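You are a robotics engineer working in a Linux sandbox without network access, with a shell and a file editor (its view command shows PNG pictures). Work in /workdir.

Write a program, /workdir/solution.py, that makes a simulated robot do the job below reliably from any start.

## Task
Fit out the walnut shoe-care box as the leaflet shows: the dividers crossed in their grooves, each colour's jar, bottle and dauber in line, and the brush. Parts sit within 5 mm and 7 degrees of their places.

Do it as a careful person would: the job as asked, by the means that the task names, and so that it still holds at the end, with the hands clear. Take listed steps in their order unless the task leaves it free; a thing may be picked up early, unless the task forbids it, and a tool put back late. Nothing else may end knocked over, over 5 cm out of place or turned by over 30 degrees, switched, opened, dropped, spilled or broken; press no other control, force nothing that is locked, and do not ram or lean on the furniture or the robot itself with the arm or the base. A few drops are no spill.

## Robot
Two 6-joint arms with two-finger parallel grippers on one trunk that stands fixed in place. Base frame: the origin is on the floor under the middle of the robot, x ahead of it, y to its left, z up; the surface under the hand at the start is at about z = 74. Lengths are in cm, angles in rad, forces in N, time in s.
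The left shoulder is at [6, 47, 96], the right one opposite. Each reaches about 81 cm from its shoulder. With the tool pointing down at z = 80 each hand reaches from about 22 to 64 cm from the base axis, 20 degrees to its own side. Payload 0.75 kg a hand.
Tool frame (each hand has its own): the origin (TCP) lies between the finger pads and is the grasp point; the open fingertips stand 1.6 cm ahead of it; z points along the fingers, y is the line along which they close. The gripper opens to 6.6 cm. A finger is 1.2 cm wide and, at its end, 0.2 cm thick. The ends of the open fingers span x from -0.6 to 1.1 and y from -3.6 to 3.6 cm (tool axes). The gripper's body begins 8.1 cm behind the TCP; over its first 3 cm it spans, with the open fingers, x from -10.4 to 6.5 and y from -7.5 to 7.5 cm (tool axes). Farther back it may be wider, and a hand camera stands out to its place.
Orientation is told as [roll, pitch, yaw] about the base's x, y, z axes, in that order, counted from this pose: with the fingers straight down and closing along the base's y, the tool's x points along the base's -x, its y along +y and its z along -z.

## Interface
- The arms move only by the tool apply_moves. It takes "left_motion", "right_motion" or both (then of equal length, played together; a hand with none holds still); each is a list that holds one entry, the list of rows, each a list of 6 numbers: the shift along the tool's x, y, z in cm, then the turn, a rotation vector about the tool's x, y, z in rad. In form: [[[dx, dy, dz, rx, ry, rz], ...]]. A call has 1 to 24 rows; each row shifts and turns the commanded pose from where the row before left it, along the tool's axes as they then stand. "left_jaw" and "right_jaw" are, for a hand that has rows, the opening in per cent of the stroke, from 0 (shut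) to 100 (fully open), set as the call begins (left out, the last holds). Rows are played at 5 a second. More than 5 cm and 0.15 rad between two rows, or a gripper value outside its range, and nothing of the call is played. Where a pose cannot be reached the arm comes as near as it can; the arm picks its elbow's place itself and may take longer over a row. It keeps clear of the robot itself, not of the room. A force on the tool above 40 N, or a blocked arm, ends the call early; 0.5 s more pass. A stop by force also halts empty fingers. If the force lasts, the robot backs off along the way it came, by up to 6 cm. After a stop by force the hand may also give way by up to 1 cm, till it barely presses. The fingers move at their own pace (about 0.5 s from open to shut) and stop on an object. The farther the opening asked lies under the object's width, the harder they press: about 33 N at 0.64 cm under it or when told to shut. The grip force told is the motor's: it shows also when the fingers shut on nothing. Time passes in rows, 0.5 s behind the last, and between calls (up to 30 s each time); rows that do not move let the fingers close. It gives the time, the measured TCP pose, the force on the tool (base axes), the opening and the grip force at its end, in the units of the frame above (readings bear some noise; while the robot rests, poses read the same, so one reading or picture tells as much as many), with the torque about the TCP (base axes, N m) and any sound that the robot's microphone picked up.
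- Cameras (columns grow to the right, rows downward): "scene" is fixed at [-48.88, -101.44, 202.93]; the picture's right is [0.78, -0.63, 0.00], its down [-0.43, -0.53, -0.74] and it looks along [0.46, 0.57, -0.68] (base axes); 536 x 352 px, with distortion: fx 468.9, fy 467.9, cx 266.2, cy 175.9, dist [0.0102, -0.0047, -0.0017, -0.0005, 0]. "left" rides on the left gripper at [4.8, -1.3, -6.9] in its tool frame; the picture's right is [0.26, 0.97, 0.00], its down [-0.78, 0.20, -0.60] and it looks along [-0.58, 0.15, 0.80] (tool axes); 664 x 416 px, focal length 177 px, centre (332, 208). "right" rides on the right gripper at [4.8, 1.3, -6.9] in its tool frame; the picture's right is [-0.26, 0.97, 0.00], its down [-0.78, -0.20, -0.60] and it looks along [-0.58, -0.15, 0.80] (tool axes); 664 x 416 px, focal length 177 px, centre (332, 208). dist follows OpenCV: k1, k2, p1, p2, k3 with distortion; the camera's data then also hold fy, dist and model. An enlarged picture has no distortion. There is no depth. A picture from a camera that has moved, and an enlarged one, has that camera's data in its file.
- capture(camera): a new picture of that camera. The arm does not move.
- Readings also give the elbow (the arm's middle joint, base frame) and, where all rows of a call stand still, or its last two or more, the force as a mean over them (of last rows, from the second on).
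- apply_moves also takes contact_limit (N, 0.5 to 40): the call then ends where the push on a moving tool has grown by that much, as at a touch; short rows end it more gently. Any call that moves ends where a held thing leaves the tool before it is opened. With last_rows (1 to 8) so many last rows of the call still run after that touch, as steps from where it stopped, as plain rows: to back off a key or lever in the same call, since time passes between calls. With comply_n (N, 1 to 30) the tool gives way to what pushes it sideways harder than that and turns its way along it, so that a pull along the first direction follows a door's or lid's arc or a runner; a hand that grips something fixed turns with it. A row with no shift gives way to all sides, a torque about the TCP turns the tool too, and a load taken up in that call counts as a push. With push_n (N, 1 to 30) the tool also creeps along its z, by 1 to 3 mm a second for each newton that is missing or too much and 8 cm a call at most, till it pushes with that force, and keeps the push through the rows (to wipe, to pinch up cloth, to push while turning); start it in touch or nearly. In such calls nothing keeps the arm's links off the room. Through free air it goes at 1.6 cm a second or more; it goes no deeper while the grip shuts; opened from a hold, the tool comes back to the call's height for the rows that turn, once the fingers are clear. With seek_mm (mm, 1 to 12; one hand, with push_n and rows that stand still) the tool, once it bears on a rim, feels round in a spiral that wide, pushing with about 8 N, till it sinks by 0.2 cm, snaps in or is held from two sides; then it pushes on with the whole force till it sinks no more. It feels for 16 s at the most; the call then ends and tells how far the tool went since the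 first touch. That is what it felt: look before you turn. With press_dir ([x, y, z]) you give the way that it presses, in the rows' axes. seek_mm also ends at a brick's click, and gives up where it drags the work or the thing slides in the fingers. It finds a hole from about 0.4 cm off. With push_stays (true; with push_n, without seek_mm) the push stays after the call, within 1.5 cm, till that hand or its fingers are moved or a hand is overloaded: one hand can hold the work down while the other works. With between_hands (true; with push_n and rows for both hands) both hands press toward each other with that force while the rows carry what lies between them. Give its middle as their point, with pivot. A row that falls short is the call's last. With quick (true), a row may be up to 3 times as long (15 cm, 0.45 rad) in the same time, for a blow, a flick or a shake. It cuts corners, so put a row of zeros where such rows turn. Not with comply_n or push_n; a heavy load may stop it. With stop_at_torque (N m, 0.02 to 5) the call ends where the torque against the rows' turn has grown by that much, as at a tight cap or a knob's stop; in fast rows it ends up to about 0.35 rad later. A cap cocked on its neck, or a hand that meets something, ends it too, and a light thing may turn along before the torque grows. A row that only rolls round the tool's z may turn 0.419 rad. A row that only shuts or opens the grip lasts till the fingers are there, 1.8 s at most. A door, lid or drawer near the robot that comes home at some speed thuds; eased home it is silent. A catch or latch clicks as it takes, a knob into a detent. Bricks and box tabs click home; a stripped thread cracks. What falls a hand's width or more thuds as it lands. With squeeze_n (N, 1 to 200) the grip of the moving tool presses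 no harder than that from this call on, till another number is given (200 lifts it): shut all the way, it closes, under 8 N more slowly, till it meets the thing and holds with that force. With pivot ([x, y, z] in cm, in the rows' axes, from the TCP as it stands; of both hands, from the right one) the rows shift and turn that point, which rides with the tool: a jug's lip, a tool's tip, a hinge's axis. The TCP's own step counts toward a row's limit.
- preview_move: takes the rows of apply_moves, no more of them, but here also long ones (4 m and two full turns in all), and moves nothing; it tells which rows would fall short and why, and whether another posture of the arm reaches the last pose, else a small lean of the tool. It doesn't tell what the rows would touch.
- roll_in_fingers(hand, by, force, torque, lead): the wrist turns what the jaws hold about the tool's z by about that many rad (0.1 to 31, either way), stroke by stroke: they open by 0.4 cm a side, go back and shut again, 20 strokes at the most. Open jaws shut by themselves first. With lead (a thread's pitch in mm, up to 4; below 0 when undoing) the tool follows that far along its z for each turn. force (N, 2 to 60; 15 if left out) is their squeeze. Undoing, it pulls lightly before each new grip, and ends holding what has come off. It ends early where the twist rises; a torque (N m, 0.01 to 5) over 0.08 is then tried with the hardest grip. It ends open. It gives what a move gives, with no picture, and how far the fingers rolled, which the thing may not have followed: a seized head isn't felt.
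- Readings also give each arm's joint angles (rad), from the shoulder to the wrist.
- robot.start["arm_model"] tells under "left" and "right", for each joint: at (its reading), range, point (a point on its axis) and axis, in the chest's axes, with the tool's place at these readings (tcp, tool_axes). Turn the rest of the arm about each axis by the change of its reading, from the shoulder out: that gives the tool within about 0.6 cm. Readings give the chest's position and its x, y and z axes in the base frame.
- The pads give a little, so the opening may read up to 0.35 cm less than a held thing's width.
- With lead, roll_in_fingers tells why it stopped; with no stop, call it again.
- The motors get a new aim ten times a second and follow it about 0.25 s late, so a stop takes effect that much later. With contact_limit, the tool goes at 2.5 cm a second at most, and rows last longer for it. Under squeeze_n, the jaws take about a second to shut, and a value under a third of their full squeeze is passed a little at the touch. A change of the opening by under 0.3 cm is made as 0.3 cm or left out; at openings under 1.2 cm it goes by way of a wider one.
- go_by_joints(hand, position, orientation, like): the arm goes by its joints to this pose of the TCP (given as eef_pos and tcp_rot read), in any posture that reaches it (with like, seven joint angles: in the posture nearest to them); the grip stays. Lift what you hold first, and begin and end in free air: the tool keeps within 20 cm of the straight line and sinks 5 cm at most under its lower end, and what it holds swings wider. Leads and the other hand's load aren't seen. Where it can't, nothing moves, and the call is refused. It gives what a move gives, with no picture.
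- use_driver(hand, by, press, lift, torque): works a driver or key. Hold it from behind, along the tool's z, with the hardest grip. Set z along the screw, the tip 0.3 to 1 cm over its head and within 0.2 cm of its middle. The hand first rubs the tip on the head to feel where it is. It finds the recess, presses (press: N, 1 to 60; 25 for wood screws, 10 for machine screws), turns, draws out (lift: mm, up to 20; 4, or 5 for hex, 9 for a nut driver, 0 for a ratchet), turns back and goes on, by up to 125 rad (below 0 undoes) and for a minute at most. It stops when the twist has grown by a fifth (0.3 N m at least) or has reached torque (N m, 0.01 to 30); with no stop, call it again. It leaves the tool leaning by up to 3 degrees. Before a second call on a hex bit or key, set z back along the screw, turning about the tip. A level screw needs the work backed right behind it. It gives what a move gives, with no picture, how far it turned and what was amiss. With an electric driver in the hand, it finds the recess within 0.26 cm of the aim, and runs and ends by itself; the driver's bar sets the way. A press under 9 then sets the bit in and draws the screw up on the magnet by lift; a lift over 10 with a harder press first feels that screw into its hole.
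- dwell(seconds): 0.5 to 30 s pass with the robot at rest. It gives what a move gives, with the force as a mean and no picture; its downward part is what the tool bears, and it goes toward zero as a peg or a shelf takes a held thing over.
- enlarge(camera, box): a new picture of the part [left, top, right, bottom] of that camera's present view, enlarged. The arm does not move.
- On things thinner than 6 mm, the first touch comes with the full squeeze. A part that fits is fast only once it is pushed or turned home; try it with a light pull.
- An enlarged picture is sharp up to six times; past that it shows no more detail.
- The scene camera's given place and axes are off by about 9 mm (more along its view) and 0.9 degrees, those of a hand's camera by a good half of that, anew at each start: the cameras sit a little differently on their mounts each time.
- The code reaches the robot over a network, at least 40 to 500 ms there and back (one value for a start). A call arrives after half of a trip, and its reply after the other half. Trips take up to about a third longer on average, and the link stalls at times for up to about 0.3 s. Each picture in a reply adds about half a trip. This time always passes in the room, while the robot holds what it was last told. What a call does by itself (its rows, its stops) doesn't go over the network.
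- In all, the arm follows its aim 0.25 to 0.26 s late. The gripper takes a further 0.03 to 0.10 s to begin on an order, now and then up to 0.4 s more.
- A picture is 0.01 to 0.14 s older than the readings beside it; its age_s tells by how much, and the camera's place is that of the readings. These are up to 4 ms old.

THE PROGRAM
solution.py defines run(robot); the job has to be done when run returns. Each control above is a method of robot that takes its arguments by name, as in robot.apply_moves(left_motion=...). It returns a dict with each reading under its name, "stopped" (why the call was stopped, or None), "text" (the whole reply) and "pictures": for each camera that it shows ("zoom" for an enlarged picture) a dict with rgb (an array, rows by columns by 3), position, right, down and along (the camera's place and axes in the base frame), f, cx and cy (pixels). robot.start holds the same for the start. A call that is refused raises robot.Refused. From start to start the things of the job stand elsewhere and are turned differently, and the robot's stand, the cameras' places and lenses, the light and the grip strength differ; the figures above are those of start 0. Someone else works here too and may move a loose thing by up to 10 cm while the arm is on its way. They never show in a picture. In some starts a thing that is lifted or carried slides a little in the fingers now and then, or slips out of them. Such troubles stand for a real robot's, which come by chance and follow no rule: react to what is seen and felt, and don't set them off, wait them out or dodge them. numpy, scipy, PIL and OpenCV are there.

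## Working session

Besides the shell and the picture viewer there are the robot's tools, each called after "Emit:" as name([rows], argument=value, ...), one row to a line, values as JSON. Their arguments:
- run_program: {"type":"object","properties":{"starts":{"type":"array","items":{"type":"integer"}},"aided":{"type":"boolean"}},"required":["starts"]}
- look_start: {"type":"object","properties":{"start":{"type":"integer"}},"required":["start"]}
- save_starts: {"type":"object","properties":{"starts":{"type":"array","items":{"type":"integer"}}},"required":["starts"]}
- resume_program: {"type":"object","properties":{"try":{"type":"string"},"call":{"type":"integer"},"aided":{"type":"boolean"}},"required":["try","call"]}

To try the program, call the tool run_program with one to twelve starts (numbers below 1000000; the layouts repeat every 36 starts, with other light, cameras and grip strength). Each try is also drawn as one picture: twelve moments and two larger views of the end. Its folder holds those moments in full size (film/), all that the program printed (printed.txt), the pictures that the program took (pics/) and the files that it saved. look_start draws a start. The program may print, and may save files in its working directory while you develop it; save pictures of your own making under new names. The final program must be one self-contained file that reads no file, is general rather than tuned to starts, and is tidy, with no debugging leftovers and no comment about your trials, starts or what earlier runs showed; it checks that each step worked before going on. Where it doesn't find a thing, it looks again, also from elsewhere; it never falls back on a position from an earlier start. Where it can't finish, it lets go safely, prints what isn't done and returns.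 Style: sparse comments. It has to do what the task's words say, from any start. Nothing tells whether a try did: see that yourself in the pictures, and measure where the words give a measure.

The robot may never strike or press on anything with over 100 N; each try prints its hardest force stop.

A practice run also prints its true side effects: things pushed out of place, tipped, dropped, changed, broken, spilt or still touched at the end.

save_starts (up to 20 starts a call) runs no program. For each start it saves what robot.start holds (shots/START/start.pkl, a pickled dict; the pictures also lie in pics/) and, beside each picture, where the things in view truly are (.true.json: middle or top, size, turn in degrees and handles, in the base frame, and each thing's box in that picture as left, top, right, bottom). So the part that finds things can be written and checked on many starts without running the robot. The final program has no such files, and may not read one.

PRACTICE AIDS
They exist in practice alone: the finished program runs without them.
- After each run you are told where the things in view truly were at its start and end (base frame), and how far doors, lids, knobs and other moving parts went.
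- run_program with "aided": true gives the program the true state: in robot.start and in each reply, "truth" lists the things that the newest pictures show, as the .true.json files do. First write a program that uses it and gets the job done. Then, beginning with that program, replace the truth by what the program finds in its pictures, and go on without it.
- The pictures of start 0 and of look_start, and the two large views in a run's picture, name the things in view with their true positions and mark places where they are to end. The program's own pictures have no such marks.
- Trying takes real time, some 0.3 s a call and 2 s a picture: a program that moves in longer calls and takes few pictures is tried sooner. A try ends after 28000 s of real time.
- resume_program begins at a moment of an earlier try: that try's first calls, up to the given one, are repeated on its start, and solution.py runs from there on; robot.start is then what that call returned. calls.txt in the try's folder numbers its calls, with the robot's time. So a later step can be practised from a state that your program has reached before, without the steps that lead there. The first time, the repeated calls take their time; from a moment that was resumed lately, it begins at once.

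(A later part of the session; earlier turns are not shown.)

Emit:
run_program(starts=[3001,2300,2301,2302,2303,2304,2305,2306,2307,2308,2309,2310], aided=true)

```text
start 3001: the program ran to its end; ended at 842 s after 284 calls; force stops 0; side effects: valet long on the floor; picture: runs/046_start3001/film.png
truly, at the start (base frame, cm): walnut shoe-care box middle [46.2, 9.8, 76.2], turned -91.0 degrees; long divider middle [31.0, 10.3, 76.5], turned -86.0 degrees; short divider middle [36.8, -16.6, 76.5], turned -10.0 degrees; short divider middle [36.1, -20.7, 76.5], turned -10.0 degrees; short divider middle [35.3, -24.9, 76.5], turned -10.0 degrees; black polish jar middle [64.8, 17.7, 76.6], turned -153.0 degrees; black tint bottle middle [40.9, 39.5, 78.2], turned 76.0 degrees; black dauber middle [59.2, -25.1, 79.8], turned -94.0 degrees; brown polish jar middle [30.5, 27.5, 76.6], turned -85.0 degrees; brown tint bottle middle [61.5, 47.1, 78.2], turned 114.0 degrees; brown dauber middle [50.8, -24.4, 79.8], turned -94.0 degrees; red polish jar middle [61.7, 9.6, 76.6], turned -57.0 degrees; red tint bottle middle [30.8, 35.5, 78.2], turned 53.0 degrees; red dauber middle [46.6, -24.1, 79.8], turned -94.0 degrees; blue polish jar middle [63.6, 25.5, 76.6], turned 66.0 degrees; blue tint bottle middle [49.5, 33.5, 78.2], turned -115.0 degrees
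truly, at the end (base frame, cm): walnut shoe-care box middle [46.2, 9.8, 76.2], turned -91.0 degrees; long divider middle [15.0, 8.3, 9.2], turned 127.0 degrees; short divider middle [36.8, -16.6, 76.5], turned -10.0 degrees; short divider middle [36.1, -20.7, 76.5], turned -10.0 degrees; short divider middle [35.3, -24.9, 76.5], turned -10.0 degrees; black polish jar middle [64.8, 17.7, 76.6], turned -153.0 degrees; black tint bottle middle [40.9, 39.5, 78.2], turned 76.0 degrees; black dauber middle [59.2, -25.1, 79.8], turned -94.0 degrees; brown polish jar middle [30.5, 27.5, 76.6], turned -85.0 degrees; brown tint bottle middle [61.5, 47.1, 78.2], turned 114.0 degrees; brown dauber middle [50.8, -24.4, 79.8], turned -94.0 degrees; red polish jar middle [61.7, 9.6, 76.6], turned -57.0 degrees; red tint bottle middle [30.8, 35.5, 78.2], turned 53.0 degrees; red dauber middle [46.6, -24.1, 79.8], turned -94.0 degrees; blue polish jar middle [63.6, 25.5, 76.6], turned 66.0 degrees; blue tint bottle middle [49.5, 33.5, 78.2], turned -115.0 degrees

start 2300: the program ran to its end; ended at 405 s after 195 calls; force stops 0; side effects: none; picture: runs/046_start2300/film.png
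truly, at the start (base frame, cm): walnut shoe-care box middle [48.0, -3.0, 76.2], turned -90.0 degrees; long divider middle [34.7, -2.9, 76.5], turned -81.0 degrees; short divider middle [34.0, -21.5, 76.5], turned 0.0 degrees; short divider middle [34.0, -25.7, 76.5], turned 0.0 degrees; short divider middle [34.0, -29.9, 76.5], turned 0.0 degrees; black polish jar middle [68.5, 29.8, 76.6], turned 32.0 degrees; black tint bottle middle [42.6, 25.2, 78.2], turned 11.0 degrees; black dauber middle [58.2, -35.3, 79.8], turned -95.0 degrees; brown polish jar middle [31.9, 18.6, 76.6], turned 169.0 degrees; brown tint bottle middle [63.5, 5.5, 78.2], turned 56.0 degrees; brown dauber middle [49.8, -34.6, 79.8], turned -95.0 degrees; red polish jar middle [60.6, 14.2, 76.6], turned 116.0 degrees; red tint bottle middle [26.7, 29.5, 78.2], turned -174.0 degrees; red dauber middle [45.6, -34.2, 79.8], turned -95.0 degrees; blue polish jar middle [42.5, 16.8, 76.6], turned -64.0 degrees; blue tint bottle middle [52.9, 27.8, 78.2], turned 26.0 degrees
truly, at the end (base frame, cm): walnut shoe-care box middle [47.9, -3.1, 76.2], turned -90.0 degrees; long divider middle [46.8, -0.4, 76.7], turned -90.0 degrees; short divider middle [46.8, -6.2, 76.7], turned 0.0 degrees; short divider middle [46.8, -0.3, 76.7], turned -180.0 degrees; short divider middle [46.7, 5.5, 76.7], turned 0.0 degrees; black polish jar middle [68.5, 29.8, 76.6], turned 32.0 degrees; black tint bottle middle [42.6, 25.2, 78.2], turned 11.0 degrees; black dauber middle [58.2, -35.3, 79.8], turned -95.0 degrees; brown polish jar middle [31.9, 18.6, 76.6], turned 169.0 degrees; brown tint bottle middle [63.5, 5.5, 78.2], turned 56.0 degrees; brown dauber middle [49.8, -34.6, 79.8], turned -95.0 degrees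; red polish jar middle [60.6, 14.2, 76.6], turned 116.0 degrees; red tint bottle middle [26.7, 29.5, 78.2], turned -174.0 degrees; red dauber middle [45.6, -34.2, 79.8], turned -95.0 degrees; blue polish jar middle [42.5, 16.8, 76.6], turned -64.0 degrees; blue tint bottle middle [52.9, 27.8, 78.2], turned 26.0 degrees

start 2301: the program ran to its end; ended at 521 s after 246 calls; force stops 0; side effects: none; picture: runs/046_start2301/film.png
truly, at the start (base frame, cm): walnut shoe-care box middle [48.9, -3.0, 76.2], turned 89.0 degrees; long divider middle [27.2, 4.0, 76.5], turned -80.0 degrees; short divider middle [28.6, -14.5, 76.5], turned 5.0 degrees; short divider middle [29.0, -18.7, 76.5], turned 5.0 degrees; short divider middle [29.4, -22.9, 76.5], turned 5.0 degrees; black polish jar middle [44.2, 24.7, 76.6], turned 171.0 degrees; black tint bottle middle [35.0, 34.6, 78.2], turned 17.0 degrees; black dauber middle [53.5, -26.1, 79.8], turned -88.0 degrees; brown polish jar middle [27.4, 20.9, 76.6], turned -122.0 degrees; brown tint bottle middle [59.9, 37.1, 78.2], turned -79.0 degrees; brown dauber middle [45.2, -26.4, 79.8], turned -88.0 degrees; red polish jar middle [52.3, 21.1, 76.6], turned 58.0 degrees; red tint bottle middle [25.6, 32.2, 78.2], turned 116.0 degrees; red dauber middle [41.0, -26.5, 79.8], turned -88.0 degrees; blue polish jar middle [35.6, 25.8, 76.6], turned -62.0 degrees; blue tint bottle middle [62.2, 28.4, 78.2], turned -59.0 degrees
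truly, at the end (base frame, cm): walnut shoe-care box middle [49.2, -2.8, 76.2], turned 89.0 degrees; long divider middle [50.3, -5.6, 76.7], turned 89.0 degrees; short divider middle [50.3, -11.3, 76.7], turned -1.0 degrees; short divider middle [50.4, 0.3, 76.7], turned 179.0 degrees; short divider middle [50.3, -5.6, 76.7], turned -1.0 degrees; black polish jar middle [44.2, 24.7, 76.6], turned 171.0 degrees; black tint bottle middle [35.0, 34.6, 78.2], turned 17.0 degrees; black dauber middle [53.5, -26.1, 79.8], turned -88.0 degrees; brown polish jar middle [27.4, 20.9, 76.6], turned -122.0 degrees; brown tint bottle middle [59.9, 37.1, 78.2], turned -79.0 degrees; brown dauber middle [45.2, -26.4, 79.8], turned -88.0 degrees; red polish jar middle [52.3, 21.1, 76.6], turned 58.0 degrees; red tint bottle middle [25.6, 32.2, 78.2], turned 116.0 degrees; red dauber middle [41.0, -26.5, 79.8], turned -88.0 degrees; blue polish jar middle [35.6, 25.8, 76.6], turned -62.0 degrees; blue tint bottle middle [62.2, 28.4, 78.2], turned -59.0 degrees

start 2302: the program ran to its end; ended at 411 s after 196 calls; force stops 0; side effects: none; picture: runs/046_start2302/film.png
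truly, at the start (base frame, cm): walnut shoe-care box middle [42.0, -8.3, 76.2], turned -88.0 degrees; long divider middle [28.8, -14.0, 76.5], turned -95.0 degrees; short divider middle [33.1, -30.6, 76.5], turned -22.0 degrees; short divider middle [31.5, -34.5, 76.5], turned -22.0 degrees; short divider middle [29.9, -38.4, 76.5], turned -22.0 degrees; black polish jar middle [58.5, -0.2, 76.6], turned 96.0 degrees; black tint bottle middle [57.8, 28.3, 78.2], turned -37.0 degrees; black dauber middle [56.1, -37.1, 79.8], turned -90.0 degrees; brown polish jar middle [27.5, 19.0, 76.6], turned 51.0 degrees; brown tint bottle middle [42.4, 25.0, 78.2], turned -141.0 degrees; brown dauber middle [47.7, -37.1, 79.8], turned -90.0 degrees; red polish jar middle [50.7, 11.4, 76.6], turned 11.0 degrees; red tint bottle middle [24.8, 34.9, 78.2], turned 117.0 degrees; red dauber middle [43.5, -37.1, 79.8], turned -90.0 degrees; blue polish jar middle [39.8, 15.1, 76.6], turned -53.0 degrees; blue tint bottle middle [62.2, 9.0, 78.2], turned 175.0 degrees
truly, at the end (base frame, cm): walnut shoe-care box middle [42.0, -8.4, 76.2], turned -88.0 degrees; long divider middle [40.8, -5.7, 76.7], turned -88.0 degrees; short divider middle [41.0, -11.5, 76.7], turned 2.0 degrees; short divider middle [40.8, -5.6, 76.7], turned 2.0 degrees; short divider middle [40.6, 0.2, 76.7], turned -178.0 degrees; black polish jar middle [58.5, -0.2, 76.6], turned 96.0 degrees; black tint bottle middle [57.8, 28.3, 78.2], turned -37.0 degrees; black dauber middle [56.1, -37.1, 79.8], turned -90.0 degrees; brown polish jar middle [27.5, 19.0, 76.6], turned 51.0 degrees; brown tint bottle middle [42.4, 25.0, 78.2], turned -141.0 degrees; brown dauber middle [47.7, -37.1, 79.8], turned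 -90.0 degrees; red polish jar middle [50.7, 11.4, 76.6], turned 11.0 degrees; red tint bottle middle [24.8, 34.9, 78.2], turned 117.0 degrees; red dauber middle [43.5, -37.1, 79.8], turned -90.0 degrees; blue polish jar middle [39.8, 15.1, 76.6], turned -53.0 degrees; blue tint bottle middle [62.2, 9.0, 78.2], turned 175.0 degrees

start 2303: the program ran to its end; ended at 492 s after 233 calls; force stops 0; side effects: none; picture: runs/046_start2303/film.png
truly, at the start (base frame, cm): walnut shoe-care box middle [48.5, -8.2, 76.2], turned -90.0 degrees; long divider middle [33.7, -13.9, 76.5], turned -99.0 degrees; short divider middle [37.8, -30.5, 76.5], turned 1.0 degrees; short divider middle [37.9, -34.7, 76.5], turned 1.0 degrees; short divider middle [38.0, -38.9, 76.5], turned 1.0 degrees; black polish jar middle [46.9, 14.9, 76.6], turned -92.0 degrees; black tint bottle middle [28.4, 6.0, 78.2], turned -25.0 degrees; black dauber middle [64.7, -39.2, 79.8], turned -107.0 degrees; brown polish jar middle [38.0, 13.8, 76.6], turned -91.0 degrees; brown tint bottle middle [56.9, 21.5, 78.2], turned 147.0 degrees; brown dauber middle [56.6, -36.8, 79.8], turned -107.0 degrees; red polish jar middle [62.3, 10.9, 76.6], turned -55.0 degrees; red tint bottle middle [32.2, 27.1, 78.2], turned -57.0 degrees; red dauber middle [52.6, -35.6, 79.8], turned -107.0 degrees; blue polish jar middle [43.7, 25.4, 76.6], turned -131.0 degrees; blue tint bottle middle [69.6, 21.0, 78.2], turned -45.0 degrees
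truly, at the end (base frame, cm): walnut shoe-care box middle [48.5, -8.3, 76.2], turned -90.0 degrees; long divider middle [47.5, -5.5, 76.7], turned -91.0 degrees; short divider middle [47.5, 0.2, 76.7], turned 179.0 degrees; short divider middle [47.4, -11.3, 76.7], turned 0.0 degrees; short divider middle [47.4, -5.6, 76.7], turned 180.0 degrees; black polish jar middle [46.9, 14.9, 76.6], turned -92.0 degrees; black tint bottle middle [28.4, 6.0, 78.2], turned -25.0 degrees; black dauber middle [64.7, -39.2, 79.8], turned -107.0 degrees; brown polish jar middle [38.0, 13.8, 76.6], turned -91.0 degrees; brown tint bottle middle [56.9, 21.5, 78.2], turned 147.0 degrees; brown dauber middle [56.6, -36.8, 79.8], turned -107.0 degrees; red polish jar middle [62.3, 10.9, 76.6], turned -55.0 degrees; red tint bottle middle [32.2, 27.1, 78.2], turned -57.0 degrees; red dauber middle [52.6, -35.6, 79.8], turned -107.0 degrees; blue polish jar middle [43.7, 25.4, 76.6], turned -131.0 degrees; blue tint bottle middle [69.6, 21.0, 78.2], turned -45.0 degrees

start 2304: the program ran to its end; ended at 504 s after 236 calls; force stops 0; side effects: none; picture: runs/046_start2304/film.png
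truly, at the start (base frame, cm): walnut shoe-care box middle [43.0, -8.0, 76.2], turned -90.0 degrees; long divider middle [25.8, -10.9, 76.5], turned -94.0 degrees; short divider middle [28.1, -32.3, 76.5], turned -3.0 degrees; short divider middle [27.9, -36.5, 76.5], turned -3.0 degrees; short divider middle [27.6, -40.7, 76.5], turned -3.0 degrees; black polish jar middle [56.8, -21.6, 76.6], turned 23.0 degrees; black tint bottle middle [25.5, 10.1, 78.2], turned 83.0 degrees; black dauber middle [54.5, -39.0, 79.8], turned -81.0 degrees; brown polish jar middle [30.6, 20.2, 76.6], turned 4.0 degrees; brown tint bottle middle [53.9, 16.7, 78.2], turned 4.0 degrees; brown dauber middle [46.2, -40.2, 79.8], turned -81.0 degrees; red polish jar middle [58.2, 5.3, 76.6], turned 99.0 degrees; red tint bottle middle [27.1, 31.8, 78.2], turned -30.0 degrees; red dauber middle [42.1, -40.9, 79.8], turned -81.0 degrees; blue polish jar middle [42.8, 13.6, 76.6], turned 11.0 degrees; blue tint bottle middle [37.3, 22.5, 78.2], turned -10.0 degrees
truly, at the end (base frame, cm): walnut shoe-care box middle [42.9, -8.2, 76.2], turned -90.0 degrees; long divider middle [41.8, -5.5, 76.7], turned 90.0 degrees; short divider middle [41.9, -11.2, 76.7], turned 0.0 degrees; short divider middle [41.7, -5.5, 76.7], turned -180.0 degrees; short divider middle [41.8, 0.3, 76.7], turned -180.0 degrees; black polish jar middle [56.8, -21.6, 76.6], turned 23.0 degrees; black tint bottle middle [25.5, 10.1, 78.2], turned 83.0 degrees; black dauber middle [54.5, -39.0, 79.8], turned -81.0 degrees; brown polish jar middle [30.6, 20.2, 76.6], turned 4.0 degrees; brown dauber middle [46.2, -40.2, 79.8], turned -81.0 degrees; red polish jar middle [58.2, 5.3, 76.6], turned 99.0 degrees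; red dauber middle [42.1, -40.9, 79.8], turned -81.0 degrees; blue polish jar middle [42.8, 13.6, 76.6], turned 11.0 degrees; blue tint bottle middle [37.3, 22.5, 78.2], turned -10.0 degrees; blue dauber middle [50.4, -39.6, 79.8], turned -81.0 degrees; buffing brush middle [54.6, -31.9, 76.5], turned -94.0 degrees

start 2305: the program ran to its end; ended at 453 s after 176 calls; force stops 0; side effects: none; picture: runs/046_start2305/film.png
truly, at the start (base frame, cm): walnut shoe-care box middle [42.5, -3.6, 76.2], turned -82.0 degrees; long divider middle [26.3, -1.4, 76.5], turned -86.0 degrees; short divider middle [31.1, -25.8, 76.5], turned 11.0 degrees; short divider middle [31.9, -29.9, 76.5], turned 11.0 degrees; short divider middle [32.7, -34.0, 76.5], turned 11.0 degrees; black polish jar middle [42.1, 17.6, 76.6], turned -109.0 degrees; black tint bottle middle [31.1, 25.7, 78.2], turned 136.0 degrees; black dauber middle [56.8, -31.3, 79.8], turned -72.0 degrees; brown polish jar middle [26.9, 15.7, 76.6], turned 118.0 degrees; brown tint bottle middle [66.6, 21.1, 78.2], turned 167.0 degrees; brown dauber middle [48.8, -33.9, 79.8], turned -72.0 degrees; red polish jar middle [56.8, 5.2, 76.6], turned -18.0 degrees; red tint bottle middle [25.2, 33.7, 78.2], turned 83.0 degrees; red dauber middle [44.8, -35.2, 79.8], turned -72.0 degrees; blue polish jar middle [51.7, 25.7, 76.6], turned -166.0 degrees; blue tint bottle middle [40.8, 28.8, 78.2], turned 119.0 degrees
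truly, at the end (base frame, cm): walnut shoe-care box middle [42.8, -3.6, 76.2], turned -82.0 degrees; long divider middle [32.4, -6.5, 74.3], turned -81.0 degrees; short divider middle [31.1, -25.8, 76.5], turned 11.0 degrees; short divider middle [31.9, -29.9, 76.5], turned 11.0 degrees; short divider middle [32.7, -34.0, 76.5], turned 11.0 degrees; black polish jar middle [42.1, 17.6, 76.6], turned -109.0 degrees; black dauber middle [56.8, -31.3, 79.8], turned -72.0 degrees; brown polish jar middle [26.9, 15.7, 76.6], turned 118.0 degrees; brown tint bottle middle [66.6, 21.1, 78.2], turned 167.0 degrees; brown dauber middle [48.8, -33.9, 79.8], turned -72.0 degrees; red polish jar middle [56.8, 5.2, 76.6], turned -18.0 degrees; red dauber middle [44.8, -35.2, 79.8], turned -72.0 degrees; blue tint bottle middle [40.8, 28.8, 78.2], turned 119.0 degrees; blue dauber middle [52.8, -32.6, 79.8], turned -72.0 degrees; buffing brush middle [49.8, -23.9, 76.5], turned -83.0 degrees; yellow leather sample middle [32.0, -43.3, 75.8], turned -90.0 degrees

start 2306: the program ran to its end; ended at 521 s after 232 calls; force stops 0; side effects: none; picture: runs/046_start2306/film.png
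truly, at the start (base frame, cm): walnut shoe-care box middle [43.7, -3.3, 76.2], turned -90.0 degrees; long divider middle [27.1, -9.9, 76.5], turned -77.0 degrees; short divider middle [29.0, -26.2, 76.5], turned 11.0 degrees; short divider middle [29.8, -30.3, 76.5], turned 11.0 degrees; short divider middle [30.6, -34.4, 76.5], turned 11.0 degrees; black polish jar middle [56.1, 5.8, 76.6], turned 167.0 degrees; black tint bottle middle [27.1, 26.4, 78.2], turned -138.0 degrees; black dauber middle [54.2, -31.9, 79.8], turned -77.0 degrees; brown polish jar middle [27.6, 16.0, 76.6], turned -70.0 degrees; brown tint bottle middle [53.7, 27.0, 78.2], turned -90.0 degrees; brown dauber middle [46.1, -33.9, 79.8], turned -77.0 degrees; red polish jar middle [55.8, 19.1, 76.6], turned -69.0 degrees; red tint bottle middle [28.3, 37.6, 78.2], turned -85.0 degrees; red dauber middle [42.0, -34.8, 79.8], turned -77.0 degrees; blue polish jar middle [37.5, 18.1, 76.6], turned -69.0 degrees; blue tint bottle middle [45.0, 26.9, 78.2], turned 148.0 degrees
truly, at the end (base frame, cm): walnut shoe-care box middle [43.6, -3.3, 76.2], turned -90.0 degrees; long divider middle [42.5, -0.6, 76.7], turned -90.0 degrees; short divider middle [42.5, 5.2, 76.7], turned 0.0 degrees; short divider middle [42.5, -6.3, 76.7], turned 0.0 degrees; short divider middle [42.5, -0.6, 76.7], turned -180.0 degrees; black polish jar middle [56.1, 5.8, 76.6], turned 167.0 degrees; black tint bottle middle [27.1, 26.4, 78.2], turned -138.0 degrees; black dauber middle [54.2, -31.9, 79.8], turned -77.0 degrees; brown polish jar middle [27.6, 16.0, 76.6], turned -70.0 degrees; brown tint bottle middle [53.7, 27.0, 78.2], turned -90.0 degrees; brown dauber middle [46.1, -33.9, 79.8], turned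 -77.0 degrees; red polish jar middle [55.8, 19.1, 76.6], turned -69.0 degrees; red tint bottle middle [28.3, 37.6, 78.2], turned -85.0 degrees; red dauber middle [42.0, -34.8, 79.8], turned -77.0 degrees; blue polish jar middle [37.5, 18.1, 76.6], turned -69.0 degrees; blue tint bottle middle [45.0, 26.9, 78.2], turned 148.0 degrees

start 2307: the program ran to its end; ended at 481 s after 226 calls; force stops 0; side effects: none; picture: runs/046_start2307/film.png
truly, at the start (base frame, cm): walnut shoe-care box middle [51.3, -3.5, 76.2], turned -94.0 degrees; long divider middle [34.4, -1.5, 76.5], turned -74.0 degrees; short divider middle [35.2, -27.1, 76.5], turned -2.0 degrees; short divider middle [35.0, -31.3, 76.5], turned -2.0 degrees; short divider middle [34.8, -35.5, 76.5], turned -2.0 degrees; black polish jar middle [63.9, 27.4, 76.6], turned -67.0 degrees; black tint bottle middle [39.3, 30.8, 78.2], turned 71.0 degrees; black dauber middle [58.1, -32.1, 79.8], turned -87.0 degrees; brown polish jar middle [31.1, 39.5, 76.6], turned 3.0 degrees; brown tint bottle middle [56.0, 25.0, 78.2], turned -87.0 degrees; brown dauber middle [49.7, -32.5, 79.8], turned -87.0 degrees; red polish jar middle [55.8, 17.8, 76.6], turned -90.0 degrees; red tint bottle middle [32.3, 19.4, 78.2], turned -157.0 degrees; red dauber middle [45.5, -32.7, 79.8], turned -87.0 degrees; blue polish jar middle [45.1, 18.1, 76.6], turned -40.0 degrees; blue tint bottle middle [46.9, 26.1, 78.2], turned -84.0 degrees
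truly, at the end (base frame, cm): walnut shoe-care box middle [51.2, -3.5, 76.2], turned -93.0 degrees; long divider middle [50.3, -0.7, 76.7], turned 86.0 degrees; short divider middle [50.6, 5.1, 76.7], turned 176.0 degrees; short divider middle [49.9, -6.5, 76.7], turned -3.0 degrees; short divider middle [50.2, -0.8, 76.7], turned 176.0 degrees; black polish jar middle [63.9, 27.4, 76.6], turned -67.0 degrees; black tint bottle middle [39.3, 30.8, 78.2], turned 71.0 degrees; black dauber middle [58.1, -32.1, 79.8], turned -87.0 degrees; brown polish jar middle [31.1, 39.5, 76.6], turned 3.0 degrees; brown tint bottle middle [56.0, 25.0, 78.2], turned -87.0 degrees; brown dauber middle [49.7, -32.5, 79.8], turned -87.0 degrees; red polish jar middle [55.8, 17.8, 76.6], turned -90.0 degrees; red tint bottle middle [32.3, 19.4, 78.2], turned -157.0 degrees; red dauber middle [45.5, -32.7, 79.8], turned -87.0 degrees; blue polish jar middle [45.1, 18.1, 76.6], turned -40.0 degrees; blue tint bottle middle [46.9, 26.1, 78.2], turned -84.0 degrees

start 2308: the program ran to its end; ended at 446 s after 197 calls; force stops 0; side effects: none; picture: runs/046_start2308/film.png
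truly, at the start (base frame, cm): walnut shoe-care box middle [44.2, -5.4, 76.2], turned -90.0 degrees; long divider middle [26.7, -4.9, 76.5], turned -97.0 degrees; short divider middle [28.0, -23.7, 76.5], turned -3.0 degrees; short divider middle [27.8, -27.9, 76.5], turned -3.0 degrees; short divider middle [27.6, -32.0, 76.5], turned -3.0 degrees; black polish jar middle [56.7, 4.5, 76.6], turned 119.0 degrees; black tint bottle middle [47.4, 23.8, 78.2], turned 92.0 degrees; black dauber middle [53.3, -26.9, 79.8], turned -88.0 degrees; brown polish jar middle [25.6, 18.1, 76.6], turned -12.0 degrees; brown tint bottle middle [47.2, 14.7, 78.2], turned -76.0 degrees; brown dauber middle [44.9, -27.3, 79.8], turned -88.0 degrees; red polish jar middle [55.0, 15.4, 76.6], turned -33.0 degrees; red tint bottle middle [30.2, 30.4, 78.2], turned -2.0 degrees; red dauber middle [40.7, -27.4, 79.8], turned -88.0 degrees; blue polish jar middle [36.6, 16.2, 76.6], turned -62.0 degrees; blue tint bottle middle [56.2, 24.4, 78.2], turned -21.0 degrees
truly, at the end (base frame, cm): walnut shoe-care box middle [44.2, -5.4, 76.2], turned -90.0 degrees; long divider middle [43.1, -2.7, 76.7], turned -90.0 degrees; short divider middle [43.1, -8.5, 76.7], turned 0.0 degrees; short divider middle [43.1, -2.6, 76.7], turned -180.0 degrees; short divider middle [43.0, 3.1, 76.7], turned -180.0 degrees; black polish jar middle [56.7, 4.5, 76.6], turned 119.0 degrees; black tint bottle middle [47.4, 23.8, 78.2], turned 92.0 degrees; black dauber middle [53.3, -26.9, 79.8], turned -88.0 degrees; brown polish jar middle [25.6, 18.1, 76.6], turned -12.0 degrees; brown tint bottle middle [47.2, 14.7, 78.2], turned -76.0 degrees; brown dauber middle [44.9, -27.3, 79.8], turned -88.0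 degrees; red polish jar middle [55.0, 15.4, 76.6], turned -33.0 degrees; red tint bottle middle [30.2, 30.4, 78.2], turned -2.0 degrees; red dauber middle [40.7, -27.4, 79.8], turned -88.0 degrees; blue polish jar middle [36.6, 16.2, 76.6], turned -62.0 degrees; blue tint bottle middle [56.2, 24.4, 78.2], turned -21.0 degrees

start 2309: the program ran to its end; ended at 259 s after 95 calls; force stops 0; side effects: none; picture: runs/046_start2309/film.png
truly, at the start (base frame, cm): walnut shoe-care box middle [48.3, -8.7, 76.2], turned 96.0 degrees; long divider middle [26.7, -7.3, 76.5], turned -89.0 degrees; short divider middle [29.5, -30.2, 76.5], turned -13.0 degrees; short divider middle [28.5, -34.2, 76.5], turned -13.0 degrees; short divider middle [27.6, -38.3, 76.5], turned -13.0 degrees; black polish jar middle [38.7, 15.4, 76.6], turned -133.0 degrees; black tint bottle middle [39.6, 23.9, 78.2], turned 46.0 degrees; black dauber middle [55.6, -40.0, 79.8], turned -92.0 degrees; brown polish jar middle [34.5, 5.8, 76.6], turned -83.0 degrees; brown tint bottle middle [47.5, 25.9, 78.2], turned -108.0 degrees; brown dauber middle [47.2, -39.8, 79.8], turned -92.0 degrees; red polish jar middle [58.6, 11.7, 76.6], turned -100.0 degrees; red tint bottle middle [56.7, 29.4, 78.2], turned 78.0 degrees; red dauber middle [43.0, -39.7, 79.8], turned -92.0 degrees; blue polish jar middle [58.4, 21.9, 76.6], turned 171.0 degrees; blue tint bottle middle [26.5, 25.6, 78.2], turned 40.0 degrees
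truly, at the end (base frame, cm): walnut shoe-care box middle [48.3, -8.7, 76.2], turned 96.0 degrees; long divider middle [30.2, -9.7, 74.9], turned -92.0 degrees; short divider middle [29.5, -30.2, 76.5], turned -13.0 degrees; short divider middle [28.5, -34.2, 76.5], turned -13.0 degrees; short divider middle [27.6, -38.3, 76.5], turned -13.0 degrees; black polish jar middle [38.7, 15.4, 76.6], turned -133.0 degrees; black tint bottle middle [39.6, 23.9, 78.2], turned 46.0 degrees; black dauber middle [55.6, -40.0, 79.8], turned -92.0 degrees; brown polish jar middle [34.5, 5.8, 76.6], turned -83.0 degrees; brown tint bottle middle [47.5, 25.9, 78.2], turned -108.0 degrees; brown dauber middle [47.2, -39.8, 79.8], turned -92.0 degrees; red polish jar middle [58.6, 11.7, 76.6], turned -100.0 degrees; red tint bottle middle [56.7, 29.4, 78.2], turned 78.0 degrees; red dauber middle [43.0, -39.7, 79.8], turned -92.0 degrees; blue polish jar middle [58.4, 21.9, 76.6], turned 171.0 degrees; blue tint bottle middle [26.5, 25.6, 78.2], turned 40.0 degrees

start 2310: the program ran to its end; ended at 573 s after 245 calls; force stops 0; side effects: none; picture: runs/046_start2310/film.png
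truly, at the start (base frame, cm): walnut shoe-care box middle [52.4, 1.2, 76.2], turned -89.0 degrees; long divider middle [36.6, -0.2, 76.5], turned -105.0 degrees; short divider middle [39.0, -18.4, 76.5], turned -5.0 degrees; short divider middle [38.7, -22.6, 76.5], turned -5.0 degrees; short divider middle [38.3, -26.8, 76.5], turned -5.0 degrees; black polish jar middle [55.9, 23.3, 76.6], turned -120.0 degrees; black tint bottle middle [45.4, 34.1, 78.2], turned -127.0 degrees; black dauber middle [63.0, -28.8, 79.8], turned -100.0 degrees; brown polish jar middle [35.2, 25.6, 76.6], turned -97.0 degrees; brown tint bottle middle [67.1, 11.8, 78.2], turned -172.0 degrees; brown dauber middle [54.8, -27.3, 79.8], turned -100.0 degrees; red polish jar middle [65.1, 34.8, 76.6], turned 49.0 degrees; red tint bottle middle [64.0, 22.9, 78.2], turned -175.0 degrees; red dauber middle [50.6, -26.6, 79.8], turned -100.0 degrees; blue polish jar middle [47.3, 23.3, 76.6], turned -53.0 degrees; blue tint bottle middle [67.6, -7.9, 78.2], turned -101.0 degrees
truly, at the end (base frame, cm): walnut shoe-care box middle [52.3, 1.2, 76.2], turned -89.0 degrees; long divider middle [51.2, 3.9, 76.7], turned -89.0 degrees; short divider middle [51.1, 9.8, 76.7], turned 1.0 degrees; short divider middle [51.3, -1.8, 76.7], turned 1.0 degrees; short divider middle [51.2, 4.0, 76.7], turned 1.0 degrees; black polish jar middle [55.9, 23.3, 76.6], turned -120.0 degrees; black tint bottle middle [45.4, 34.1, 78.2], turned -127.0 degrees; black dauber middle [63.0, -28.8, 79.8], turned -100.0 degrees; brown polish jar middle [35.2, 25.6, 76.6], turned -97.0 degrees; brown tint bottle middle [67.1, 11.8, 78.2], turned -172.0 degrees; brown dauber middle [54.8, -27.3, 79.8], turned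 -100.0 degrees; red polish jar middle [65.1, 34.8, 76.6], turned 49.0 degrees; red tint bottle middle [64.0, 22.9, 78.2], turned -175.0 degrees; red dauber middle [50.6, -26.6, 79.8], turned -100.0 degrees; blue polish jar middle [47.3, 23.3, 76.6], turned -53.0 degrees; blue tint bottle middle [67.6, -7.9, 78.2], turned -101.0 degrees
```

```bash
cd /workdir; for d in runs/046_*; do echo "== $d"; grep -n "DROP\|MISHAP\|flips\|  take\|ABANDON\|UNSEATED\|Not in\|Error" $d/log.txt | cut -c1-130; done
```

```text
== runs/046_start2300
61:DROP long divider [46.1 -0.6 83.2]
62:MISHAP dropped opening 6.6 [46.1 -3.6 85.3]
99:DROP short divider [45.1 -9.  83.6]
100:MISHAP dropped opening 6.6 [42.3 -9.  85.7]
166:Not in place: black jar, brown jar, red jar, blue jar, black bottle, brown bottle, red bottle, blue bottle, black dauber, brow
== runs/046_start2301
60:DROP long divider [32.6  3.9 81.1]
61:MISHAP dropped opening 6.59 [32.   0.8 82.8]
71:   flips True -11.9 [np.float64(0.83), np.float64(0.69)]
80:   flips False 0.9 [np.float64(0.74), np.float64(0.75)]
81:  take long divider right score 0.74 off [-0.08  0.3  -0.11  0.04 -0.02  0.03] cost 14.4
83:   flips False 0.8 [np.float64(0.67), np.float64(0.68)]
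84:  take long divider right score 0.67 off [ 0.01  0.22 -0.05  0.04 -0.02  0.03] cost 14.4
111:DROP short divider [ 30.6 -27.5  80.6]
112:MISHAP dropped opening 6.59 [ 28.  -26.6  82.3]
166:   flips True -11.7 [np.float64(0.81), np.float64(0.65)]
175:   flips False -1.6 [np.float64(0.55), np.float64(0.54)]
176:  take short divider left score 0.55 off [ 0.07  0.07  0.02 -0.01  0.    0.01] cost 14.3
178:   flips False -1.5 [np.float64(0.62), np.float64(0.58)]
179:  take short divider left score 0.61 off [ 0.02  0.02  0.03  0.01 -0.01 -0.  ] cost 14.3
200:Not in place: black jar, brown jar, red jar, blue jar, black bottle, brown bottle, red bottle, blue bottle, black dauber, brow
== runs/046_start2302
61:DROP long divider [39.5 -6.3 83.5]
62:MISHAP dropped opening 6.61 [39.6 -8.9 85.6]
99:DROP short divider [ 40.1 -17.8  83.5]
100:MISHAP dropped opening 6.61 [ 43.2 -18.1  85.4]
165:Not in place: black jar, brown jar, red jar, blue jar, black bottle, brown bottle, red bottle, blue bottle, black dauber, brow
== runs/046_start2303
61:DROP long divider [ 30.3 -13.2  80.3]
62:MISHAP dropped opening 6.55 [ 31.1 -16.   82. ]
72:   flips True -13.4 [np.float64(0.84), np.float64(0.68)]
81:   flips False -1.2 [np.float64(0.61), np.float64(0.63)]
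82:  take long divider left score 0.6 off [ 0.25 -0.35 -0.1  -0.04 -0.04 -0.07] cost 14.7
84:   flips False -1.1 [np.float64(0.54), np.float64(0.58)]
85:  take long divider left score 0.39 off [ 0.25  0.07 -0.04  0.    0.01 -0.  ] cost 14.7
111:DROP short divider [ 39.2 -26.5  80.5]
112:MISHAP dropped opening 6.59 [ 36.5 -27.7  82.1]
155:   flips True -13.4 [np.float64(0.82), np.float64(0.71)]
164:   flips False -1.3 [np.float64(0.53), np.float64(0.51)]
165:  take short divider left score 0.49 off [ 0.24 -0.19  0.06 -0.05 -0.02 -0.01] cost 14.2
167:   flips False -1.2 [np.float64(0.48), np.float64(0.47)]
168:  take short divider left score 0.48 off [-0.12  0.21 -0.05  0.04  0.03  0.01] cost 14.2
189:Not in place: black jar, brown jar, red jar, blue jar, black bottle, brown bottle, red bottle, blue bottle, black dauber, brow
== runs/046_start2304
59:DROP long divider [39.6 -5.  83.3]
60:MISHAP dropped opening 6.59 [40.4 -8.1 85.2]
104:DROP short divider [ 39.3 -18.2  83.7]
105:MISHAP dropped opening 6.59 [ 42.5 -18.2  85.7]
201:Not in place: black jar, brown jar, red jar, blue jar, black bottle, brown bottle, red bottle, blue bottle, black dauber, brow
== runs/046_start2305
61:DROP long divider [31.7 -6.3 80.6]
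62:MISHAP dropped opening 6.6 [30.7 -9.1 82.4]
72:   flips True 12.8 [np.float64(0.8), np.float64(0.68)]
76:MISHAP the fingers missed the long divider opening 0.0 [ 32.7 -10.4  76.5]
79:   flips True -13.9 [np.float64(0.84), np.float64(0.64)]
83:MISHAP the fingers missed the long divider opening 0.0 [ 33.  -10.8  76.6]
93:   flips True 12.6 [np.float64(0.81), np.float64(0.68)]
97:MISHAP the fingers missed the long divider opening 0.0 [32.1 -3.5 76.5]
100:   flips True 13.5 [np.float64(0.82), np.float64(0.69)]
104:MISHAP the fingers missed the long divider opening 0.0 [ 32.7 -10.1  76.2]
121:   flips True -13.8 [np.float64(0.83), np.float64(0.64)]
125:MISHAP the fingers missed the long divider opening 0.0 [ 31.2 -10.7  76.4]
128:   flips True -11.0 [np.float64(0.09), np.float64(0.1)]
130:MISHAP the long divider isn't where it was opening 6.6 [ 31.3 -10.2  79.7]
138:Not in place: long divider, short divider, short divider, short divider, black jar, brown jar, red jar, blue jar, black bottle
== runs/046_start2306
63:DROP long divider [41.4 -0.7 83.4]
64:MISHAP dropped opening 6.56 [41.5 -3.5 85.5]
101:DROP short divider [ 39.1 -12.6  83.6]
102:MISHAP dropped opening 6.56 [ 36.4 -12.7  85.6]
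112:   flips True 9.6 [np.float64(0.82), np.float64(0.76)]
119:MISHAP stopped in row 5 (right hand): the held thing left the tool; the commanded pose is now the measured one opening 0.0 [ 3
129:   flips True 11.1 [np.float64(0.91), np.float64(0.69)]
138:   flips False -1.5 [np.float64(0.67), np.float64(0.58)]
139:  take short divider left score 0.68 off [-0.03 -0.22  0.04 -0.01 -0.01  0.01] cost 13.9
141:   flips False -1.4 [np.float64(0.64), np.float64(0.51)]
142:  take short divider left score 0.65 off [ 0.05  0.04  0.09 -0.01 -0.    0.01] cost 13.9
196:Not in place: black jar, brown jar, red jar, blue jar, black bottle, brown bottle, red bottle, blue bottle, black dauber, brow
== runs/046_start2307
60:DROP long divider [29.4 -3.2 80.4]
61:MISHAP dropped opening 6.58 [31.3 -5.8 82.2]
70:   flips True -12.7 [np.float64(0.85), np.float64(0.62)]
79:   flips False -0.9 [np.float64(0.63), np.float64(0.64)]
80:  take long divider left score 0.62 off [ 0.17 -0.05  0.27 -0.01 -0.01  0.01] cost 14.6
82:   flips False -1.1 [np.float64(0.6), np.float64(0.6)]
83:  take long divider left score 0.61 off [-0.01  0.05  0.14 -0.   -0.   -0.  ] cost 14.6
108:DROP short divider [ 33.1 -22.1  80.3]
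109:MISHAP dropped opening 6.58 [ 30.5 -20.7  82. ]
151:   flips True 12.6 [np.float64(0.78), np.float64(0.69)]
160:   flips False -0.9 [np.float64(0.53), np.float64(0.51)]
161:  take short divider left score 0.52 off [ 0.03 -0.01  0.03 -0.02  0.    0.01] cost 13.9
163:   flips False -0.9 [np.float64(0.56), np.float64(0.54)]
164:  take short divider left score 0.55 off [-0.03 -0.01 -0.   -0.    0.    0.  ] cost 13.9
185:Not in place: black jar, brown jar, red jar, blue jar, black bottle, brown bottle, red bottle, blue bottle, black dauber, brow
== runs/046_start2308
61:DROP long divider [40.8 -3.1 83.6]
62:MISHAP dropped opening 6.59 [41.  -0.1 85.7]
99:DROP short divider [ 40.5 -10.3  83.5]
100:MISHAP dropped opening 6.56 [ 38.1 -10.2  85.6]
166:Not in place: black jar, brown jar, red jar, blue jar, black bottle, brown bottle, red bottle, blue bottle, black dauber, brow
== runs/046_start2309
60:DROP long divider [31.1 -9.9 80.5]
61:MISHAP dropped opening 6.56 [ 32.3 -12.5  82.2]
97:Not in place: long divider, short divider, short divider, short divider, black jar, brown jar, red jar, blue jar, black bottle,
== runs/046_start2310
59:MISHAP stopped in row 8 (left hand): the held thing left the tool; the commanded pose is now the measured one opening 0.0 [37.4
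74:DROP long divider [49.2  3.3 83.6]
75:MISHAP dropped opening 6.57 [49.4  6.3 85.6]
85:   flips True -9.5 [np.float64(0.88), np.float64(0.78)]
94:   flips False -0.8 [np.float64(0.71), np.float64(0.73)]
95:  take long divider left score 0.71 off [-0.04 -0.09 -0.06 -0.   -0.04 -0.  ] cost 14.2
97:   flips False -0.8 [np.float64(0.63), np.float64(0.64)]
98:  take long divider left score 0.63 off [ 0.14 -0.2  -0.09 -0.03 -0.04 -0.02] cost 14.2
124:DROP short divider [ 47.8 -10.6  82.3]
125:MISHAP dropped opening 6.6 [ 46.9 -11.8  85.4]
135:   flips True -12.3 [np.float64(0.79), np.float64(0.72)]
144:   flips False -0.9 [np.float64(0.66), np.float64(0.62)]
145:  take short divider left score 0.65 off [-0.05 -0.11 -0.04  0.02  0.02  0.01] cost 13.9
147:   flips False -0.9 [np.float64(0.69), np.float64(0.58)]
148:  take short divider left score 0.6 off [ 0.02 -0.02 -0.06 -0.   -0.   -0.  ] cost 13.9
203:Not in place: black jar, brown jar, red jar, blue jar, black bottle, brown bottle, red bottle, blue bottle, black dauber, brow
== runs/046_start3001
61:DROP long divider [27.9 10.7 80.7]
62:MISHAP dropped opening 6.6 [29.3  7.6 82.3]
165:   flips True -10.3 [np.float64(0.41), np.float64(0.41)]
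167:MISHAP something has moved opening 6.6 [ 32.7 -44.9  80.2]
169:   flips True -11.1 [np.float64(0.43), np.float64(0.4)]
173:MISHAP the fingers missed the long divider opening 0.0 [ 32.4 -44.5  76.6]
201:Not in place: long divider, short divider, short divider, short divider, black jar, brown jar, red jar, blue jar, black bottle
```

```bash
cd /workdir && sed -n 60,138p runs/046_start2305/log.txt | grep -v "box fit" | cut -c1-170; echo; sed -n 60,100p runs/046_start2309/log.txt | grep -v "box fit" | cut -c1-170; cd dev; python3 pics.py 046_start2305 23 24 25 26 s=1.5 c=2 e=1 t=long; cp ../view/a.png ../view/b.png;  python3 pics.py 046_start2309 23 24 25 26 s=1.5 c=2 e=0 t=long
```

```text
   lifted [0.51, 0.53] 101 [-0.163 -0.022  0.061  0.006 -0.01  -0.003]
DROP long divider [31.7 -6.3 80.6]
MISHAP dropped opening 6.6 [30.7 -9.1 82.4]
   [call 66 picture 23]
   [call 68 picture 24]
   [call 71 picture 25]
   find long divider 28 2.0 0 [32.02 -6.79 74.42  0.   -1.    0.01]
   [call 74 picture 26]
   flips True 12.8 [np.float64(0.8), np.float64(0.68)]
  pick long divider right score 0.81 off [ 0.06 -0.01 -0.14  0.    0.    0.  ] lean 10 cost 13.9  spare
   down [ 0.231 -0.173 -0.655 -0.    -0.003 -0.002]
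   opening 0.0 [-0.31   0.136 -0.688 -0.002  0.004 -0.001]
MISHAP the fingers missed the long divider opening 0.0 [ 32.7 -10.4  76.5]
   [call 89 picture 27]
   flips True -13.9 [np.float64(0.84), np.float64(0.64)]
  pick long divider right score 0.84 off [-0.01 -0.07 -0.05 -0.01  0.01 -0.  ] lean 0 cost 14.8  spare
   down [ 0.274 -0.244 -0.931 -0.007 -0.012 -0.004]
   opening 0.0 [-0.506  0.185 -0.922 -0.013 -0.007  0.015]
MISHAP the fingers missed the long divider opening 0.0 [ 33.  -10.8  76.6]
   [call 102 picture 28]
   [call 104 picture 29]
   [call 107 picture 30]
   find long divider 28 1.89 0 [31.88 -6.7  74.39  0.    1.   -0.  ]
   [call 110 picture 31]
   flips True 12.6 [np.float64(0.81), np.float64(0.68)]
  pick long divider right score 0.81 off [ 0.18 -0.05 -0.13 -0.    0.    0.01] lean 10 cost 14.4  spare
   down [ 0.293 -0.16  -0.708  0.001 -0.006 -0.005]
   opening 0.0 [-0.45   0.263 -0.727 -0.    -0.005  0.005]
MISHAP the fingers missed the long divider opening 0.0 [32.1 -3.5 76.5]
   [call 126 picture 32]
   flips True 13.5 [np.float64(0.82), np.float64(0.69)]
  pick long divider right score 0.82 off [-0.01  0.01  0.01  0.    0.    0.  ] lean 0 cost 15.6  spare
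   down [ 0.056 -0.042 -0.459 -0.001 -0.006  0.005]
   opening 0.0 [-0.324  0.1   -0.53  -0.004 -0.004  0.014]
MISHAP the fingers missed the long divider opening 0.0 [ 32.7 -10.1  76.2]
   [call 138 picture 33]
   [call 140 picture 34]
   [call 143 picture 35]
   find long divider 28 1.64 0 [30.83 -6.82 74.24  0.    0.99  0.15]
   [call 146 picture 36]
   [call 148 picture 37]
   [call 150 picture 38]
   find long divider 28 1.61 0 [30.82 -6.79 74.36  0.   -1.    0.  ]
   [call 153 picture 39]
   flips True -13.8 [np.float64(0.83), np.float64(0.64)]
  pick long divider right score 0.82 off [ 0.22 -0.18 -0.15 -0.    0.01  0.  ] lean 0 cost 14.7  spare
   down [-0.016 -0.088 -0.71  -0.    -0.001  0.002]
   opening 0.0 [ 0.071  0.008 -0.748  0.005 -0.006 -0.005]
MISHAP the fingers missed the long divider opening 0.0 [ 31.2 -10.7  76.4]
   [call 167 picture 40]
   flips True -11.0 [np.float64(0.09), np.float64(0.1)]
  pick long divider left score 0.1 off [ 3.38 -0.03 -0.06 -0.2   3.13  0.  ] lean 20 cost 15.8  spare
MISHAP the long divider isn't where it was opening 6.6 [ 31.3 -10.2  79.7]
   [call 169 picture 41]
   [call 171 picture 42]
   [call 174 picture 43]
   find long divider 28 1.31 0 [32.59 -6.72 74.41 -0.   -1.   -0.  ]
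Not in place: long divider, short divider, short divider, short divider, black jar, brown jar, red jar, blue jar, black bottle, brown bottle, red bottle, blue bottle, bla

DROP long divider [31.1 -9.9 80.5]
MISHAP dropped opening 6.56 [ 32.3 -12.5  82.2]
   [call 65 picture 23]
   [call 67 picture 24]
   [call 69 picture 25]
   find long divider 28 1.58 0 [29.23 -9.76 74.83 -0.    0.93  0.36]
   [call 71 picture 26]
   [call 73 picture 27]
   [call 75 picture 28]
   find long divider 28 1.58 0 [29.37 -9.81 74.89  0.    0.85  0.52]
   [call 77 picture 29]
   [call 79 picture 30]
   [call 81 picture 31]
   find long divider 28 1.61 0 [29.37 -9.82 74.88  0.    0.85  0.52]
   [call 83 picture 32]
   [call 85 picture 33]
   [call 87 picture 34]
   find long divider 28 1.55 0 [29.37 -9.83 74.89  0.    0.85  0.52]
   [call 89 picture 35]
   [call 91 picture 36]
   [call 93 picture 37]
   find long divider 28 1.63 0 [29.38 -9.82 74.89  0.01  0.85  0.52]
Not in place: long divider, short divider, short divider, short divider, black jar, brown jar, red jar, blue jar, black bottle, brown bottle, red bottle, blue bottle, bla
23 [('long divider', [31.7, -6.5, 74.3], -84.0, 90)]
24 [('long divider', [31.7, -6.5, 74.3], -84.0, 90)]
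25 [('long divider', [31.7, -6.5, 74.3], -84.0, 90)]
26 [('long divider', [31.7, -6.5, 74.3], -84.0, 90)]
23 [('long divider', [30.2, -9.7, 74.9], -92.0, 68)]
24 [('long divider', [30.2, -9.7, 74.9], -92.0, 68)]
25 [('long divider', [30.2, -9.7, 74.9], -92.0, 68)]
26 [('long divider', [30.2, -9.7, 74.9], -92.0, 68)]
```

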